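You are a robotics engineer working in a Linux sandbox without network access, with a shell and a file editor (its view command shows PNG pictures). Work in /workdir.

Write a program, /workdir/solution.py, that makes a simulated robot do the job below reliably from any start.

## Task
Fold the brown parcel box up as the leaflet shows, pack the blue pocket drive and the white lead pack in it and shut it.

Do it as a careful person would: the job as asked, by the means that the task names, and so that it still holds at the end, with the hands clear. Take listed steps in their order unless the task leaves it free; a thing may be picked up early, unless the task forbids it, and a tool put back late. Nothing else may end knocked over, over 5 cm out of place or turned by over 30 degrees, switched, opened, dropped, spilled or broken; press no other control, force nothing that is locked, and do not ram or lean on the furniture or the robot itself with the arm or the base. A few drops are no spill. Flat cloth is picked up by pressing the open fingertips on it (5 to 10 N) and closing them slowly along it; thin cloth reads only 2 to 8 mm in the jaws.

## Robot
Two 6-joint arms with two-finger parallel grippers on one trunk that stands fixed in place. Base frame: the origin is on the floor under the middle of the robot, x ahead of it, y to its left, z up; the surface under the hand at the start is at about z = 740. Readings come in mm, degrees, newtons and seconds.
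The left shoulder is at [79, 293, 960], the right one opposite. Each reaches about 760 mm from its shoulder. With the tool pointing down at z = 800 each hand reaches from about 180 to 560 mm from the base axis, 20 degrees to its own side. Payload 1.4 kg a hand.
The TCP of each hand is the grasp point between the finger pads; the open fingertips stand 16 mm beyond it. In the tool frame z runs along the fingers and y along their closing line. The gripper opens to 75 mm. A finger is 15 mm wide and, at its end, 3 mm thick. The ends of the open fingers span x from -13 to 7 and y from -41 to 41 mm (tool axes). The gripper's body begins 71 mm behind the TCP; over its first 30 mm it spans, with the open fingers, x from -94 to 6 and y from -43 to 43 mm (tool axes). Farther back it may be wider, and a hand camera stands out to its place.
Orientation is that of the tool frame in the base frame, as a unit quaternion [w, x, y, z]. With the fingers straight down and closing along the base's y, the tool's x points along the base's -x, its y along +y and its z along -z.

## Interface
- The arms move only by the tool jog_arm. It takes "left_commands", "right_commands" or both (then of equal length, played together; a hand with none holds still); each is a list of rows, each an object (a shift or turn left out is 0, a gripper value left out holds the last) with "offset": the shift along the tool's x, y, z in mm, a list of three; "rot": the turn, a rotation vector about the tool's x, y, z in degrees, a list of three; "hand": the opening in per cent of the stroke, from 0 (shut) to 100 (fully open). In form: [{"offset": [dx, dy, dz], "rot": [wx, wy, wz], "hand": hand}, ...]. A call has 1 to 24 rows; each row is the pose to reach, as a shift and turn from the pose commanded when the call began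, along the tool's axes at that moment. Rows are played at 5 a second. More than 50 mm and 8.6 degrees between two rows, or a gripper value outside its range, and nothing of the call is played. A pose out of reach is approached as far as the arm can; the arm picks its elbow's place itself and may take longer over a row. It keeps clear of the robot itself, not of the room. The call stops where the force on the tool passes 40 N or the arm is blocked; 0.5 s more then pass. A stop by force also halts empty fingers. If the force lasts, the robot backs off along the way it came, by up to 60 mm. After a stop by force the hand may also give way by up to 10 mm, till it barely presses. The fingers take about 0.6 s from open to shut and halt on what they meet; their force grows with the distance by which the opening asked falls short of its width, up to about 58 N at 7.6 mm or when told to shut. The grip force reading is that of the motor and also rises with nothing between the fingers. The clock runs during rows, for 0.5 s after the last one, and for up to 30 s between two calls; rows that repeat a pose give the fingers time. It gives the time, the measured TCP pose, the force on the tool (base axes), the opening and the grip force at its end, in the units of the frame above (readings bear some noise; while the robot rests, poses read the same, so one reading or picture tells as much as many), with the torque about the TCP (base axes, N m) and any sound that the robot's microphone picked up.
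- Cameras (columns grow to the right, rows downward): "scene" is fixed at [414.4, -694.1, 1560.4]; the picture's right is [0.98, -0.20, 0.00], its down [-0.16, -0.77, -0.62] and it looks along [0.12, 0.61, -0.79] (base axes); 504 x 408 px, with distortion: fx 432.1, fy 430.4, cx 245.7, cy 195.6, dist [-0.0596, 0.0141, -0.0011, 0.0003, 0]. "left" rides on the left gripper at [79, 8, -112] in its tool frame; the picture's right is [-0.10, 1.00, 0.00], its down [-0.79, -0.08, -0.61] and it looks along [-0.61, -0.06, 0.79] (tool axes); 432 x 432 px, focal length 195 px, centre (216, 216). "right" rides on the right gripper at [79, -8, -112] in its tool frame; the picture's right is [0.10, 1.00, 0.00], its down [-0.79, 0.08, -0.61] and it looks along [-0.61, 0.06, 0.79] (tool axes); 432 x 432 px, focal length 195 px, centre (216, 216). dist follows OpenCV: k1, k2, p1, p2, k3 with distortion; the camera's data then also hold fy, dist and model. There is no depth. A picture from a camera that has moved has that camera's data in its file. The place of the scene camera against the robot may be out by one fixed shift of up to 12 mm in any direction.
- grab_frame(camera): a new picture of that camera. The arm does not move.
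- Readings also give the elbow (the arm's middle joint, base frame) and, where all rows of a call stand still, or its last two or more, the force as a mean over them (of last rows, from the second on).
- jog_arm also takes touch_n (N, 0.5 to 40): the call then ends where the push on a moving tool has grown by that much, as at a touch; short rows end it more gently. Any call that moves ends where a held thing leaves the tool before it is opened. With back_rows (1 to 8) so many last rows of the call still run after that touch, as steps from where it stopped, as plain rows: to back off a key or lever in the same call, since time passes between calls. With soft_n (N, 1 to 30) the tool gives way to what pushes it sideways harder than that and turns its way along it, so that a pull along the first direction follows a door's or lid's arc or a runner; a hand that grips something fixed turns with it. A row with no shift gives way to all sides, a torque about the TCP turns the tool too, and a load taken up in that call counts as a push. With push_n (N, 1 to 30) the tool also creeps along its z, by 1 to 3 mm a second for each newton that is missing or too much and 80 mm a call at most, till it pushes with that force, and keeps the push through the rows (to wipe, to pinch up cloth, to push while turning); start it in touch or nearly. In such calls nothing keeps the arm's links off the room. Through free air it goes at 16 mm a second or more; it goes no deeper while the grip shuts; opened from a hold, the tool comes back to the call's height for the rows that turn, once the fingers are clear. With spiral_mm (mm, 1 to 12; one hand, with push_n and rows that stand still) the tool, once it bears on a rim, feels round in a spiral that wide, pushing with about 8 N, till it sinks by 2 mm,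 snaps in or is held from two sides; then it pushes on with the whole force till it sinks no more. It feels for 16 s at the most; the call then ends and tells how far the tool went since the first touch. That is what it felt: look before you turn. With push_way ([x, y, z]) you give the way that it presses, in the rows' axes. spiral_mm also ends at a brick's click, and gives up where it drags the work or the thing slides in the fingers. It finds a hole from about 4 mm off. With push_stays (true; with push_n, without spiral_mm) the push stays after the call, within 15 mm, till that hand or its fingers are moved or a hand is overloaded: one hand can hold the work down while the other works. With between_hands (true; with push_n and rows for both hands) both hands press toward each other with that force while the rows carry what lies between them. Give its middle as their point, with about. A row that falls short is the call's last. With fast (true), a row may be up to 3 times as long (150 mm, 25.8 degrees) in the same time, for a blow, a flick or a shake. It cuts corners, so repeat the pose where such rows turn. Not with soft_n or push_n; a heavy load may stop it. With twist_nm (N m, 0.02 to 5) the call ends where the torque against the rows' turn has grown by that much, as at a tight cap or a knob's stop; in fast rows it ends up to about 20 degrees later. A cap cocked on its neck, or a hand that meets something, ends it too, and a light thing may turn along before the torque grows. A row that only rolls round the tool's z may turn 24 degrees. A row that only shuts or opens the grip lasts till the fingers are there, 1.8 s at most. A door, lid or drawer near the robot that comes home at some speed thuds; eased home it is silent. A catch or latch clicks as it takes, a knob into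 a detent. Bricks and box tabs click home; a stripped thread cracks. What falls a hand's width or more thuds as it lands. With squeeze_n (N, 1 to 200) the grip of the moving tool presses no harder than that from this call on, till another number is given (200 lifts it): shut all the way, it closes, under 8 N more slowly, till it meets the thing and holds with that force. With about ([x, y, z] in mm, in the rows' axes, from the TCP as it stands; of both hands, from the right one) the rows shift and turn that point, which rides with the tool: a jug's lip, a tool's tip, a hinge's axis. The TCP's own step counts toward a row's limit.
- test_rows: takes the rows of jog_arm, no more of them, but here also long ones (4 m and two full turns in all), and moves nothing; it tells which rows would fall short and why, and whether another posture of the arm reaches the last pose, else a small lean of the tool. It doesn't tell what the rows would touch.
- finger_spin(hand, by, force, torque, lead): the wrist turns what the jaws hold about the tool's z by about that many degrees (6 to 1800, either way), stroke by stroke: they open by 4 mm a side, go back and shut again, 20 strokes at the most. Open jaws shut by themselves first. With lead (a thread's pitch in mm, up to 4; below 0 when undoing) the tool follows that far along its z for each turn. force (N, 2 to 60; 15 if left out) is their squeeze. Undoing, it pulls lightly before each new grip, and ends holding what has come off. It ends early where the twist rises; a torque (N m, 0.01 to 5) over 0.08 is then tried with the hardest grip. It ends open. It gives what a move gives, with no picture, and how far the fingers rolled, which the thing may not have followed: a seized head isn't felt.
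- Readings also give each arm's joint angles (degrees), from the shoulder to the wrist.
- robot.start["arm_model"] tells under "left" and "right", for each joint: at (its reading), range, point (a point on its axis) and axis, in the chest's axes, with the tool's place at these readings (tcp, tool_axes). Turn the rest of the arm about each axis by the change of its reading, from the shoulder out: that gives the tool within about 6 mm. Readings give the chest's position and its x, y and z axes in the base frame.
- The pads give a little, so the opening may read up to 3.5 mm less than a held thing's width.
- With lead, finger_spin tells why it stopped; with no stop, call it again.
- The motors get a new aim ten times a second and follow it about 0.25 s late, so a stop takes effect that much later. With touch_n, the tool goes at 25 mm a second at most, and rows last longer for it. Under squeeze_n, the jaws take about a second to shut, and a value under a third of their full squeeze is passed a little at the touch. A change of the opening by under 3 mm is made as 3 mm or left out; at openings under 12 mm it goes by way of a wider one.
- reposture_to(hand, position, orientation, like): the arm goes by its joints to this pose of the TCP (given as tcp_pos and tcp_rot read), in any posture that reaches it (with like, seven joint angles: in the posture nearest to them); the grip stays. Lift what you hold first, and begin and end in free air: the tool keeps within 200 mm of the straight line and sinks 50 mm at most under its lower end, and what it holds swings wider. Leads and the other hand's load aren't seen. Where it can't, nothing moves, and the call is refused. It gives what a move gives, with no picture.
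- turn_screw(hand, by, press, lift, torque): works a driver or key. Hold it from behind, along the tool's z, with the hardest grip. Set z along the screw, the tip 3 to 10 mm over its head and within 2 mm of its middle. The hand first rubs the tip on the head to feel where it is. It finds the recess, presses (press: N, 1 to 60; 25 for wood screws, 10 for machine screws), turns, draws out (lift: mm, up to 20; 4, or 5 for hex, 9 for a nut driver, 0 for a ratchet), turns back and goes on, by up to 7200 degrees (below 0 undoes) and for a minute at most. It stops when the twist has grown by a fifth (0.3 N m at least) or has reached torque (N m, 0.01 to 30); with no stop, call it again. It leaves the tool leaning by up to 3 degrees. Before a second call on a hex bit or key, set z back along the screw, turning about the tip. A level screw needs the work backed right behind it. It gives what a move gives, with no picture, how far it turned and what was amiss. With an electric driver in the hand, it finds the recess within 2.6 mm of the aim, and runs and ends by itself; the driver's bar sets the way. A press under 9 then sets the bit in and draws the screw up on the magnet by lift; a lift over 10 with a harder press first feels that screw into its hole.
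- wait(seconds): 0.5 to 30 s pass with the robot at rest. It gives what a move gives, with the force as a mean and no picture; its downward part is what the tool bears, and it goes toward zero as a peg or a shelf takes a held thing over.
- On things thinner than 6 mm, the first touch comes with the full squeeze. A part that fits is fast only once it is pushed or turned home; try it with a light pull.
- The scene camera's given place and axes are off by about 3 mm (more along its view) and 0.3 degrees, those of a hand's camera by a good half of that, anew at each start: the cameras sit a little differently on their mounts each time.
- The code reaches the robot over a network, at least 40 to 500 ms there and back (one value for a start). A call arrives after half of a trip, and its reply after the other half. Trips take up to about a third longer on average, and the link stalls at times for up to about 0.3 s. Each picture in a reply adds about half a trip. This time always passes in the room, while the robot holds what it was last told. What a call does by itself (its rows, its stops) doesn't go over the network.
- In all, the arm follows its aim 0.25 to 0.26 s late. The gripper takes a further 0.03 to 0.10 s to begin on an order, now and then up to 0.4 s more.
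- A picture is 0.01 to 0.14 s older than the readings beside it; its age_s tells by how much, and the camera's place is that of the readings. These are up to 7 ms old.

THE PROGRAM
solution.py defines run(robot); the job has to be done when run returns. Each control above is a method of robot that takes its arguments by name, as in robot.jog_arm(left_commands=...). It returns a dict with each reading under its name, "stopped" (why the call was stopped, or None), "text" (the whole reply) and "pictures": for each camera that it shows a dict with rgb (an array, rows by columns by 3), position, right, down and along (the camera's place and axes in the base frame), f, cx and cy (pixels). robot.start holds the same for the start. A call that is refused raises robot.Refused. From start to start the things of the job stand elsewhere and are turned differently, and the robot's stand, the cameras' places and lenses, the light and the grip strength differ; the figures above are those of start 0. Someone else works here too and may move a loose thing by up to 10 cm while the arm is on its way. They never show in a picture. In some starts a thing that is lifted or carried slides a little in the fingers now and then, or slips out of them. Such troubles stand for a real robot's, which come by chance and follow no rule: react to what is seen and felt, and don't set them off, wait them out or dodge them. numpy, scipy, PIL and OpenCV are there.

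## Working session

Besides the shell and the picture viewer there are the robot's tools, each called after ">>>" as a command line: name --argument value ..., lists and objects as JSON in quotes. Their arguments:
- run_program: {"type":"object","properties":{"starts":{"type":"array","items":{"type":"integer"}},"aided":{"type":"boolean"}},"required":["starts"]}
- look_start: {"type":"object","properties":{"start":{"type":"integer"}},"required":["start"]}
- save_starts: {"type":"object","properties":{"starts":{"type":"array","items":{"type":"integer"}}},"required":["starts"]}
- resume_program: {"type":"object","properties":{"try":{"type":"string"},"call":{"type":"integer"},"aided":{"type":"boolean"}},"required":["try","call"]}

Start 0 reads:
time_s: 0.0
left_tcp_pos: [353.4, 175.9, 952.8]
left_tcp_rot: [0.001, 0.002, 1.0, -0.003]
left_contact_force: [-0.7, -0.2, -0.7]
left_moment: [0.0, 0.02, -0.02]
left_finger_gap: 74.9
left_grasp_force: 0.1
left_joint angles: [20.1, 19.3, 0.0, 88.1, 72.4, 89.8, 19.9]
left_elbow: [161.1, 262.9, 1208.8]
right_tcp_pos: [333.8, -515.4, 951.9]
right_tcp_rot: [0.0, 0.002, 1.0, -0.004]
right_contact_force: [-0.2, -0.4, 0.6]
right_moment: [-0.02, -0.02, -0.03]
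right_finger_gap: 74.9
right_grasp_force: 0.1
right_joint angles: [-34.0, 24.8, 0.0, 80.7, 74.3, 90.4, -33.8]
right_elbow: [167.8, -372.8, 1200.1]
chest position: [0.1, -0.0, 960.0]
chest axes: [[1.0, 0.0, 0.0], [0.0, 1.0, 0.0], [0.0, 0.0, 1.0]]
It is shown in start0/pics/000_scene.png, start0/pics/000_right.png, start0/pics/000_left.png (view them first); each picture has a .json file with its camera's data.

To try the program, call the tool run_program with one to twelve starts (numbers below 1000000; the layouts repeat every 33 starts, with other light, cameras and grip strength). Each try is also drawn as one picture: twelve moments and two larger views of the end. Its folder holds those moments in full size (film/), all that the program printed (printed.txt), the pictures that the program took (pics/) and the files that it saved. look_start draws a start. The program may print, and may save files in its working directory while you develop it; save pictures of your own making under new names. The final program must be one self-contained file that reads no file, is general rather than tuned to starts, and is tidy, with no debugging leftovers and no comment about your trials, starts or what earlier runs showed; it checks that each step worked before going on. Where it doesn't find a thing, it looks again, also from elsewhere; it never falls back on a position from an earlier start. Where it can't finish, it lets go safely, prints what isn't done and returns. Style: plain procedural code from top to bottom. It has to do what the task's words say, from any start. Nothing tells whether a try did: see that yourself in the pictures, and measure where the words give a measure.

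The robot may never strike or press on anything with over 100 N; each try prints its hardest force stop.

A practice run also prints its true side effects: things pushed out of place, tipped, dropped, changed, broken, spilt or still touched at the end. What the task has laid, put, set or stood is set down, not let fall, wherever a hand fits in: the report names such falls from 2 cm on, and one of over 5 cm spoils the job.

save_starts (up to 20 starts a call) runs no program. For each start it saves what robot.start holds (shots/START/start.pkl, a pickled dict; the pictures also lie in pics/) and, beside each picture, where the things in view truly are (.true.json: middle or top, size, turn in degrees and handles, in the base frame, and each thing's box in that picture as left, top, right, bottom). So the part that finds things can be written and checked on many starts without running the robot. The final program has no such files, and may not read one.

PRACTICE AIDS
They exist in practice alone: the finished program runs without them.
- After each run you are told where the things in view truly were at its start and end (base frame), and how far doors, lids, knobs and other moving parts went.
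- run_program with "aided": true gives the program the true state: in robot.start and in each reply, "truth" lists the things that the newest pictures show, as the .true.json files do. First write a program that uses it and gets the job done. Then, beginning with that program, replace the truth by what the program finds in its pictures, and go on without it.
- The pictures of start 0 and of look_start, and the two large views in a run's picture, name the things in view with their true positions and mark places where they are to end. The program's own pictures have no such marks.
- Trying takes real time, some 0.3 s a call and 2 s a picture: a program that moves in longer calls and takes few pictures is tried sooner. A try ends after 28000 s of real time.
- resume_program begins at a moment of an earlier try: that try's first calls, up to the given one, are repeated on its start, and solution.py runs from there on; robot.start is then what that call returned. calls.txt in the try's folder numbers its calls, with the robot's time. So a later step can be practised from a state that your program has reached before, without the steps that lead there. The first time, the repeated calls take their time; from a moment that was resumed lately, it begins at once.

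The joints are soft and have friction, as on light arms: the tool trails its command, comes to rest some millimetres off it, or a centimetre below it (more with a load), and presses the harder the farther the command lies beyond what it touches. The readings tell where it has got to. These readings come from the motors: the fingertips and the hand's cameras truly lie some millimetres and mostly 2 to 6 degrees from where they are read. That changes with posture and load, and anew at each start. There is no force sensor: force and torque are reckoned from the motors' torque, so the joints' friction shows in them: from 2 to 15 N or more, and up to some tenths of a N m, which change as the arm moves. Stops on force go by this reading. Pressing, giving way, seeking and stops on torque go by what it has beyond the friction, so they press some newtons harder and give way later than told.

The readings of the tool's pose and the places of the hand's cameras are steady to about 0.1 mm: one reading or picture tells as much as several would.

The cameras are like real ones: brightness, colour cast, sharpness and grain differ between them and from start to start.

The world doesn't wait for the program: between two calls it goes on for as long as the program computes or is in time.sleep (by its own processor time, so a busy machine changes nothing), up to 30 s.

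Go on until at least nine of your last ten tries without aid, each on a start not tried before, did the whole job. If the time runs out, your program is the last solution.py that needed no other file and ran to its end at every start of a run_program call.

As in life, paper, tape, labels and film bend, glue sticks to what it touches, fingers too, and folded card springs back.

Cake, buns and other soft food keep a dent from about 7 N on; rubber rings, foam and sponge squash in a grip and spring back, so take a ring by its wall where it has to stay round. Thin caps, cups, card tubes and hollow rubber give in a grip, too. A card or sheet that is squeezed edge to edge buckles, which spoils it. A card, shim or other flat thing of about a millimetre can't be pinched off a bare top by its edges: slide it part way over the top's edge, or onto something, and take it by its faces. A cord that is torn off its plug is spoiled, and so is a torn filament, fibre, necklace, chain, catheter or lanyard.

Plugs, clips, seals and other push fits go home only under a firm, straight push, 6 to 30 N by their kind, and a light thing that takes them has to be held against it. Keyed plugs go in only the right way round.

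```bash
cd /workdir; ls -laR . | head -50; cat start0/pics/*.json; nproc; free -g; python3 -V; pip list 2>/dev/null
```

```text
.:
total 16
drwxr-xr-x  4 agent agent 4096 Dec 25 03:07 .
drwxr-xr-x 22 root  root  4096 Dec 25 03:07 ..
drwxr-xr-x  2 agent agent 4096 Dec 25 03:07 pics
drwxr-xr-x  3 agent agent 4096 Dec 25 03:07 start0

./pics:
total 8
drwxr-xr-x 2 agent agent 4096 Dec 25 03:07 .
drwxr-xr-x 4 agent agent 4096 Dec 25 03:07 ..

./start0:
total 12
drwxr-xr-x 3 agent agent 4096 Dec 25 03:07 .
drwxr-xr-x 4 agent agent 4096 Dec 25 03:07 ..
drwxr-xr-x 2 agent agent 4096 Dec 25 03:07 pics

./start0/pics:
total 852
drwxr-xr-x 2 agent agent   4096 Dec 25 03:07 .
drwxr-xr-x 3 agent agent   4096 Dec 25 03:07 ..
-rw-r--r-- 1 agent agent    196 Jan  1  1970 000_left.json
-rw-r--r-- 1 agent agent 305813 Jan  1  1970 000_left.png
-rw-r--r-- 1 agent agent    198 Jan  1  1970 000_right.json
-rw-r--r-- 1 agent agent 239780 Jan  1  1970 000_right.png
-rw-r--r-- 1 agent agent    275 Jan  1  1970 000_scene.json
-rw-r--r-- 1 agent agent 302427 Jan  1  1970 000_scene.png
{"position": [274.6, 183.5, 1064.7], "right": [0.0988, 0.9951, -0.0061], "down": [0.7862, -0.0743, 0.6135], "along": [0.61, -0.0655, -0.7897], "f": 195.0, "cx": 216.0, "cy": 216.0, "age_s": 0.099}{"position": [254.2, -521.4, 1065.0], "right": [-0.0963, 0.9953, -0.0104], "down": [0.7872, 0.0826, 0.6111], "along": [0.6091, 0.0507, -0.7915], "f": 195.0, "cx": 216.0, "cy": 216.0, "age_s": 0.101}{"position": [414.4, -694.1, 1560.4], "right": [0.9799, -0.1995, 0.0], "down": [-0.1568, -0.7699, -0.6186], "along": [0.1234, 0.6062, -0.7857], "f": 432.1, "cx": 245.7, "cy": 195.6, "fy": 430.4, "dist": [-0.0596, 0.0141, -0.0011, 0.0003, 0], "model": "radial", "age_s": 0.07}2
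               total        used        free      shared  buff/cache   available
Mem:               3           0           3           0           0           3
Swap:              0           0           0
Python 3.13.15
```

View /workdir/start0/pics/000_scene.png

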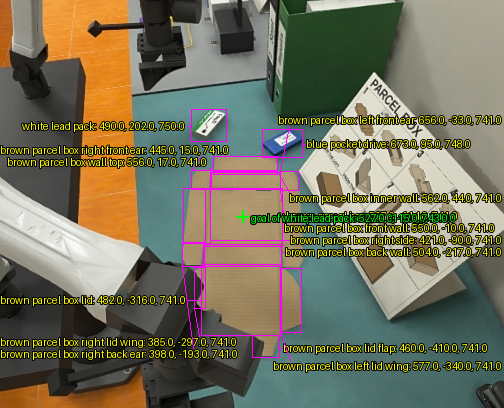

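View /workdir/start0/pics/000_right.png

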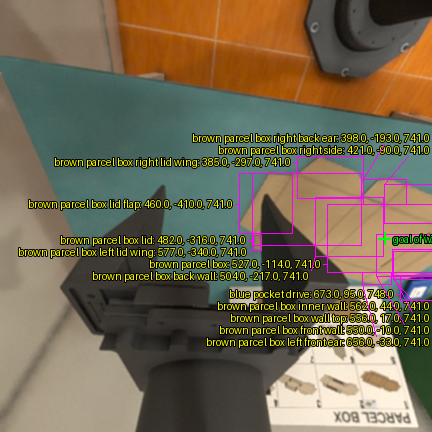

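View /workdir/start0/pics/000_left.png

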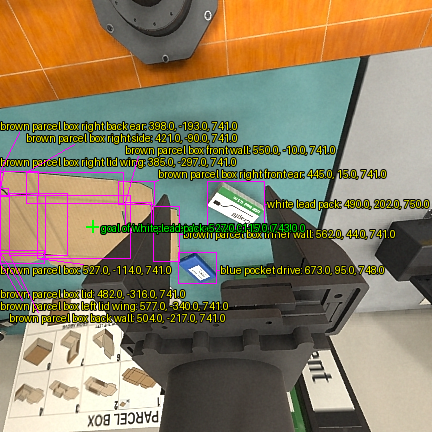

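>>> save_starts --starts '[0,1,2,3,4,5,6,7,8,9,10,11,12,13,14,15,16,17,18,19]'

```text
shots/0: start.pkl, pics/000_scene.true.json, pics/000_right.true.json, pics/000_left.true.json
shots/1: start.pkl, pics/000_scene.true.json, pics/000_right.true.json, pics/000_left.true.json
shots/2: start.pkl, pics/000_scene.true.json, pics/000_right.true.json, pics/000_left.true.json
shots/3: start.pkl, pics/000_scene.true.json, pics/000_right.true.json, pics/000_left.true.json
shots/4: start.pkl, pics/000_scene.true.json, pics/000_right.true.json, pics/000_left.true.json
shots/5: start.pkl, pics/000_scene.true.json, pics/000_right.true.json, pics/000_left.true.json
shots/6: start.pkl, pics/000_scene.true.json, pics/000_right.true.json, pics/000_left.true.json
shots/7: start.pkl, pics/000_scene.true.json, pics/000_right.true.json, pics/000_left.true.json
shots/8: start.pkl, pics/000_scene.true.json, pics/000_right.true.json, pics/000_left.true.json
shots/9: start.pkl, pics/000_scene.true.json, pics/000_right.true.json, pics/000_left.true.json
shots/10: start.pkl, pics/000_scene.true.json, pics/000_right.true.json, pics/000_left.true.json
shots/11: start.pkl, pics/000_scene.true.json, pics/000_right.true.json, pics/000_left.true.json
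shots/12: start.pkl, pics/000_scene.true.json, pics/000_right.true.json, pics/000_left.true.json
shots/13: start.pkl, pics/000_scene.true.json, pics/000_right.true.json, pics/000_left.true.json
shots/14: start.pkl, pics/000_scene.true.json, pics/000_right.true.json, pics/000_left.true.json
shots/15: start.pkl, pics/000_scene.true.json, pics/000_right.true.json, pics/000_left.true.json
shots/16: start.pkl, pics/000_scene.true.json, pics/000_right.true.json, pics/000_left.true.json
shots/17: start.pkl, pics/000_scene.true.json, pics/000_right.true.json, pics/000_left.true.json
shots/18: start.pkl, pics/000_scene.true.json, pics/000_right.true.json, pics/000_left.true.json
shots/19: start.pkl, pics/000_scene.true.json, pics/000_right.true.json, pics/000_left.true.json
```

>>> save_starts --starts '[20,21,22,23,24,25,26,27,28,29,30,31,32]'

```text
shots/20: start.pkl, pics/000_scene.true.json, pics/000_right.true.json, pics/000_left.true.json
shots/21: start.pkl, pics/000_scene.true.json, pics/000_right.true.json, pics/000_left.true.json
shots/22: start.pkl, pics/000_scene.true.json, pics/000_right.true.json, pics/000_left.true.json
shots/23: start.pkl, pics/000_scene.true.json, pics/000_right.true.json, pics/000_left.true.json
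shots/24: start.pkl, pics/000_scene.true.json, pics/000_right.true.json, pics/000_left.true.json
shots/25: start.pkl, pics/000_scene.true.json, pics/000_right.true.json, pics/000_left.true.json
shots/26: start.pkl, pics/000_scene.true.json, pics/000_right.true.json, pics/000_left.true.json
shots/27: start.pkl, pics/000_scene.true.json, pics/000_right.true.json, pics/000_left.true.json
shots/28: start.pkl, pics/000_scene.true.json, pics/000_right.true.json, pics/000_left.true.json
shots/29: start.pkl, pics/000_scene.true.json, pics/000_right.true.json, pics/000_left.true.json
shots/30: start.pkl, pics/000_scene.true.json, pics/000_right.true.json, pics/000_left.true.json
shots/31: start.pkl, pics/000_scene.true.json, pics/000_right.true.json, pics/000_left.true.json
shots/32: start.pkl, pics/000_scene.true.json, pics/000_right.true.json, pics/000_left.true.json
```

```bash
cd /workdir; ls -R shots/0; cat shots/0/pics/000_scene.true.json; python3 -c "
import pickle
d=pickle.load(open('shots/0/start.pkl','rb'))
for k,v in d.items():
    if k=='pictures':
        for c,p in v.items(): print(c,{a:(b if a!='rgb' else b.shape) for a,b in p.items()})
    else: print(k,':',v)
"; python3 -c "
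import numpy, scipy, cv2, PIL; print(numpy.__version__, scipy.__version__, cv2.__version__, PIL.__version__)
try:
    import matplotlib; print(matplotlib.__version__)
except Exception as e: print(e)
"
```

```text
shots/0:
pics
start.pkl

shots/0/pics:
000_left.json
000_left.png
000_left.true.json
000_right.json
000_right.png
000_right.true.json
000_scene.json
000_scene.png
000_scene.true.json
{"time_s": 0.0, "things": [{"name": "brown parcel box", "centre": [527.0, -114.0, 741.0], "size": [168.0, 163.0, 3.0], "yaw": 167.0, "tilt": 0, "foot_top_z": [740.0, 743.0], "box": [205, 188, 282, 246]}, {"name": "blue pocket drive", "centre": [673.0, 95.0, 748.0], "size": [98.0, 54.0, 17.0], "yaw": -155.0, "tilt": 0, "foot_top_z": [740.0, 757.0], "box": [262, 129, 302, 157]}, {"name": "brown parcel box inside", "top": [527.0, -115.0, 743.0], "size": [141.0, 126.0], "yaw": 167.0}, {"name": "white lead pack", "centre": [490.0, 202.0, 750.0], "size": [100.0, 50.0, 20.0], "yaw": -130.0, "tilt": 0, "foot_top_z": [740.0, 760.0], "box": [191, 109, 226, 141]}, {"name": "brown parcel box lid flap", "centre": [460.0, -410.0, 741.0], "handles": [[458.0, -422.0, 741.0]], "moves": "turns", "axis": [-0.98, 0.22, 0.0], "pivot": [465.0, -390.0, 741.0], "now": 0.0, "shut_open": [90.0, 0.0], "box": [252, 335, 279, 357]}, {"name": "brown parcel box right front ear", "centre": [445.0, 15.0, 741.0], "handles": [[454.0, 36.0, 741.0]], "moves": "turns", "axis": [0.98, -0.22, 0.0], "pivot": [438.0, -13.0, 741.0], "now": -0.0, "shut_open": [90.0, 0.0], "box": [191, 170, 211, 189]}, {"name": "brown parcel box right lid wing", "centre": [385.0, -297.0, 741.0], "handles": [[369.0, -305.0, 741.0]], "moves": "turns", "axis": [0.22, 0.98, 0.0], "pivot": [404.0, -298.0, 741.0], "now": 0.0, "shut_open": [90.0, 0.0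], "box": [194, 267, 205, 308]}, {"name": "brown parcel box inner wall", "centre": [562.0, 44.0, 741.0], "handles": [[566.0, 60.0, 741.0]], "moves": "turns", "axis": [0.98, -0.22, 0.0], "pivot": [557.0, 21.0, 741.0], "now": 0.0, "shut_open": [90.0, 0.0], "box": [213, 156, 277, 171]}, {"name": "brown parcel box lid", "centre": [482.0, -316.0, 741.0], "moves": "turns", "axis": [-0.98, 0.22, 0.0], "pivot": [498.0, -241.0, 741.0], "now": 0.0, "shut_open": [90.0, 0.0], "box": [201, 264, 281, 335]}, {"name": "brown parcel box wall top", "centre": [556.0, 17.0, 741.0], "moves": "turns", "axis": [0.98, -0.22, 0.0], "pivot": [556.0, 14.0, 741.0], "now": -0.0, "shut_open": [90.0, 0.0], "box": [213, 170, 277, 174]}, {"name": "brown parcel box front wall", "centre": [550.0, -10.0, 741.0], "moves": "turns", "axis": [0.98, -0.22, 0.0], "pivot": [545.0, -34.0, 741.0], "now": -0.0, "shut_open": [90.0, 0.0], "box": [210, 172, 280, 189]}, {"name": "brown parcel box right side", "centre": [421.0, -90.0, 741.0], "moves": "turns", "axis": [0.22, 0.98, 0.0], "pivot": [445.0, -95.0, 741.0], "now": 0.0, "shut_open": [90.0, 0.0], "box": [183, 188, 210, 243]}, {"name": "brown parcel box left lid wing", "centre": [577.0, -340.0, 741.0], "handles": [[588.0, -355.0, 741.0]], "moves": "turns", "axis": [-0.22, -0.98, 0.0], "pivot": [559.0, -333.0, 741.0], "now": 0.0, "shut_open": [90.0, 0.0], "box": [280, 268, 301, 332]}, {"name": "brown parcel box right back ear", "centre": [398.0, -193.0, 741.0], "handles": [[398.0, -214.0, 741.0]], "moves": "turns", "axis": [-0.98, 0.22, 0.0], "pivot": [403.0, -166.0, 741.0], "now": 0.0, "shut_open": [90.0, 0.0], "box": [182, 242, 204, 266]}, {"name": "brown parcel box back wall", "centre": [504.0, -217.0, 741.0], "moves": "turns", "axis": [-0.98, 0.22, 0.0], "pivot":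 [509.0, -193.0, 741.0], "now": -0.0, "shut_open": [90.0, 0.0], "box": [203, 244, 281, 266]}, {"name": "brown parcel box left front ear", "centre": [656.0, -33.0, 741.0], "handles": [[652.0, -8.0, 741.0]], "moves": "turns", "axis": [0.98, -0.22, 0.0], "pivot": [651.0, -61.0, 741.0], "now": -0.0, "shut_open": [90.0, 0.0], "box": [280, 171, 298, 190]}]}stopped : None
text : time_s: 0.0
left_tcp_pos: [353.4, 175.9, 952.8]
left_tcp_rot: [0.001, 0.002, 1.0, -0.003]
left_contact_force: [-0.7, -0.2, -0.7]
left_moment: [0.0, 0.02, -0.02]
left_finger_gap: 74.9
left_grasp_force: 0.1
left_joint angles: [20.1, 19.3, 0.0, 88.1, 72.4, 89.8, 19.9]
left_elbow: [161.1, 262.9, 1208.8]
right_tcp_pos: [333.8, -515.4, 951.9]
right_tcp_rot: [0.0, 0.002, 1.0, -0.004]
right_contact_force: [-0.2, -0.4, 0.6]
right_moment: [-0.02, -0.02, -0.03]
right_finger_gap: 74.9
right_grasp_force: 0.1
right_joint angles: [-34.0, 24.8, 0.0, 80.7, 74.3, 90.4, -33.8]
right_elbow: [167.8, -372.8, 1200.1]
chest position: [0.1, -0.0, 960.0]
chest axes: [[1.0, 0.0, 0.0], [0.0, 1.0, 0.0], [0.0, 0.0, 1.0]]
time_s : 0.0
left_tcp_pos : [353.4, 175.9, 952.8]
left_tcp_rot : [0.001, 0.002, 1.0, -0.003]
left_contact_force : [-0.7, -0.2, -0.7]
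left_moment : [0.0, 0.02, -0.02]
left_finger_gap : 74.9
left_grasp_force : 0.1
left_joint angles : [20.1, 19.3, 0.0, 88.1, 72.4, 89.8, 19.9]
left_elbow : [161.1, 262.9, 1208.8]
right_tcp_pos : [333.8, -515.4, 951.9]
right_tcp_rot : [0.0, 0.002, 1.0, -0.004]
right_contact_force : [-0.2, -0.4, 0.6]
right_moment : [-0.02, -0.02, -0.03]
right_finger_gap : 74.9
right_grasp_force : 0.1
right_joint angles : [-34.0, 24.8, 0.0, 80.7, 74.3, 90.4, -33.8]
right_elbow : [167.8, -372.8, 1200.1]
chest position : [0.1, -0.0, 960.0]
chest axes : [[1.0, 0.0, 0.0], [0.0, 1.0, 0.0], [0.0, 0.0, 1.0]]
scene {'position': array([ 414.4, -694.1, 1560.4]), 'right': array([ 0.9799, -0.1995,  0.    ]), 'down': array([-0.1568, -0.7699, -0.6186]), 'along': array([ 0.1234,  0.6062, -0.7857]), 'f': 432.1, 'cx': 245.7, 'cy': 195.6, 'fy': 430.4, 'dist': array([-0.0596,  0.0141, -0.0011,  0.0003,  0.    ]), 'model': 'radial', 'age_s': 0.07, 'rgb': (408, 504, 3)}
right {'position': array([ 254.2, -521.4, 1065. ]), 'right': array([-0.0963,  0.9953, -0.0104]), 'down': array([0.7872, 0.0826, 0.6111]), 'along': array([ 0.6091,  0.0507, -0.7915]), 'f': 195.0, 'cx': 216.0, 'cy': 216.0, 'age_s': 0.101, 'rgb': (432, 432, 3)}
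left {'position': array([ 274.6,  183.5, 1064.7]), 'right': array([ 0.0988,  0.9951, -0.0061]), 'down': array([ 0.7862, -0.0743,  0.6135]), 'along': array([ 0.61  , -0.0655, -0.7897]), 'f': 195.0, 'cx': 216.0, 'cy': 216.0, 'age_s': 0.099, 'rgb': (432, 432, 3)}
arm_model : {'left': {'at': [20.14, 19.29, 0.0, 88.11, 72.45, 89.76, 19.95], 'range': [[-148.0, 173.0], [-88.0, 118.0], [0.0, 0.0], [2.0, 175.0], [-88.0, 88.0], [2.0, 178.0], [-118.0, 118.0]], 'point': [[60.0, 300.0, -40.9], [78.8, 293.1, 0.0], [78.8, 293.1, 0.0], [160.7, 263.1, 249.2], [397.0, 176.4, 233.2], [434.3, 162.7, 159.3], [397.2, 176.2, 123.9]], 'axis': [[0.0, 0.0, -1.0], [0.3443, 0.9389, 0.0], [0.0, 0.0, 0.0], [0.3443, 0.9389, 0.0], [0.3443, 0.9389, 0.0], [0.9388, -0.3443, 0.0027], [-0.0011, 0.0049, 1.0]], 'slides': [False, False, False, False, False, False, False], 'tcp': [353.4, 175.7, -7.2], 'tool_axes': [[-1.0, 0.0034, -0.0011], [0.0034, 1.0, -0.0049], [0.0011, -0.0049, -1.0]]}, 'right': {'at': [-33.97, 24.76, 0.0, 80.71, 74.26, 90.42, -33.79], 'range': [[-148.0, 173.0], [-88.0, 118.0], [0.0, 0.0], [2.0, 175.0], [-88.0, 88.0], [2.0, 178.0], [-118.0, 118.0]], 'point': [[60.0, -300.0, -40.9], [76.6, -311.2, 0.0], [76.6, -311.2, 0.0], [168.3, -372.9, 239.7], [377.4, -513.8, 232.2], [410.4, -536.1, 158.4], [377.7, -514.3, 122.9]], 'axis': [[0.0, 0.0, 1.0], [0.5587, 0.8294, 0.0], [0.0, 0.0, 0.0], [0.5587, 0.8294, 0.0], [0.5587, 0.8294, 0.0], [-0.8294, 0.5587, -0.0048], [-0.0001, -0.0088, -1.0]], 'slides': [False, False, False, False, False, False, False], 'tcp': [333.7, -515.3, -8.1], 'tool_axes': [[-1.0, 0.0031, 0.0001], [0.0031, 1.0, -0.0088], [-0.0001, -0.0088, -1.0]]}}
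2.3.5 1.16.1 4.12.0 12.3.0
No module named 'matplotlib'
```

```bash
cd /workdir; mkdir -p v; cat > mont.py <<'E'
import sys,cv2,numpy as np
def mont(files,out,cols,scale=1.0,labels=None):
    ims=[cv2.imread(f) if isinstance(f,str) else f for f in files]
    ims=[cv2.resize(i,None,fx=scale,fy=scale,interpolation=cv2.INTER_CUBIC if scale>1 else cv2.INTER_AREA) for i in ims]
    h=max(i.shape[0] for i in ims);w=max(i.shape[1] for i in ims)
    rows=(len(ims)+cols-1)//cols
    M=np.zeros((rows*h,cols*w,3),np.uint8)
    for k,i in enumerate(ims):
        r,c=divmod(k,cols);M[r*h:r*h+i.shape[0],c*w:c*w+i.shape[1]]=i
        if labels: cv2.putText(M,str(labels[k]),(c*w+4,r*h+16),0,0.55,(0,255,255),2)
    cv2.imwrite(out,M)
if __name__=='__main__':
    out=sys.argv[1];cols=int(sys.argv[2]);sc=float(sys.argv[3]);fs=sys.argv[4:]
    mont(fs,out,cols,sc,[f.split('/')[-1][:-4] for f in fs])
E
python3 -c "
from mont import *
mont([f'shots/{i}/pics/000_scene.png' for i in range(12)],'v/a.png',4,1,list(range(12)))
mont([f'shots/{i}/pics/000_scene.png' for i in range(12,24)],'v/b.png',4,1,list(range(12,24)))
mont([f'shots/{i}/pics/000_scene.png' for i in range(24,33)],'v/c.png',4,1,list(range(24,33)))
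mont([f'shots/0/pics/000_scene.png'],'v/d.png',1,3)
"
```

```text
(no output)
```

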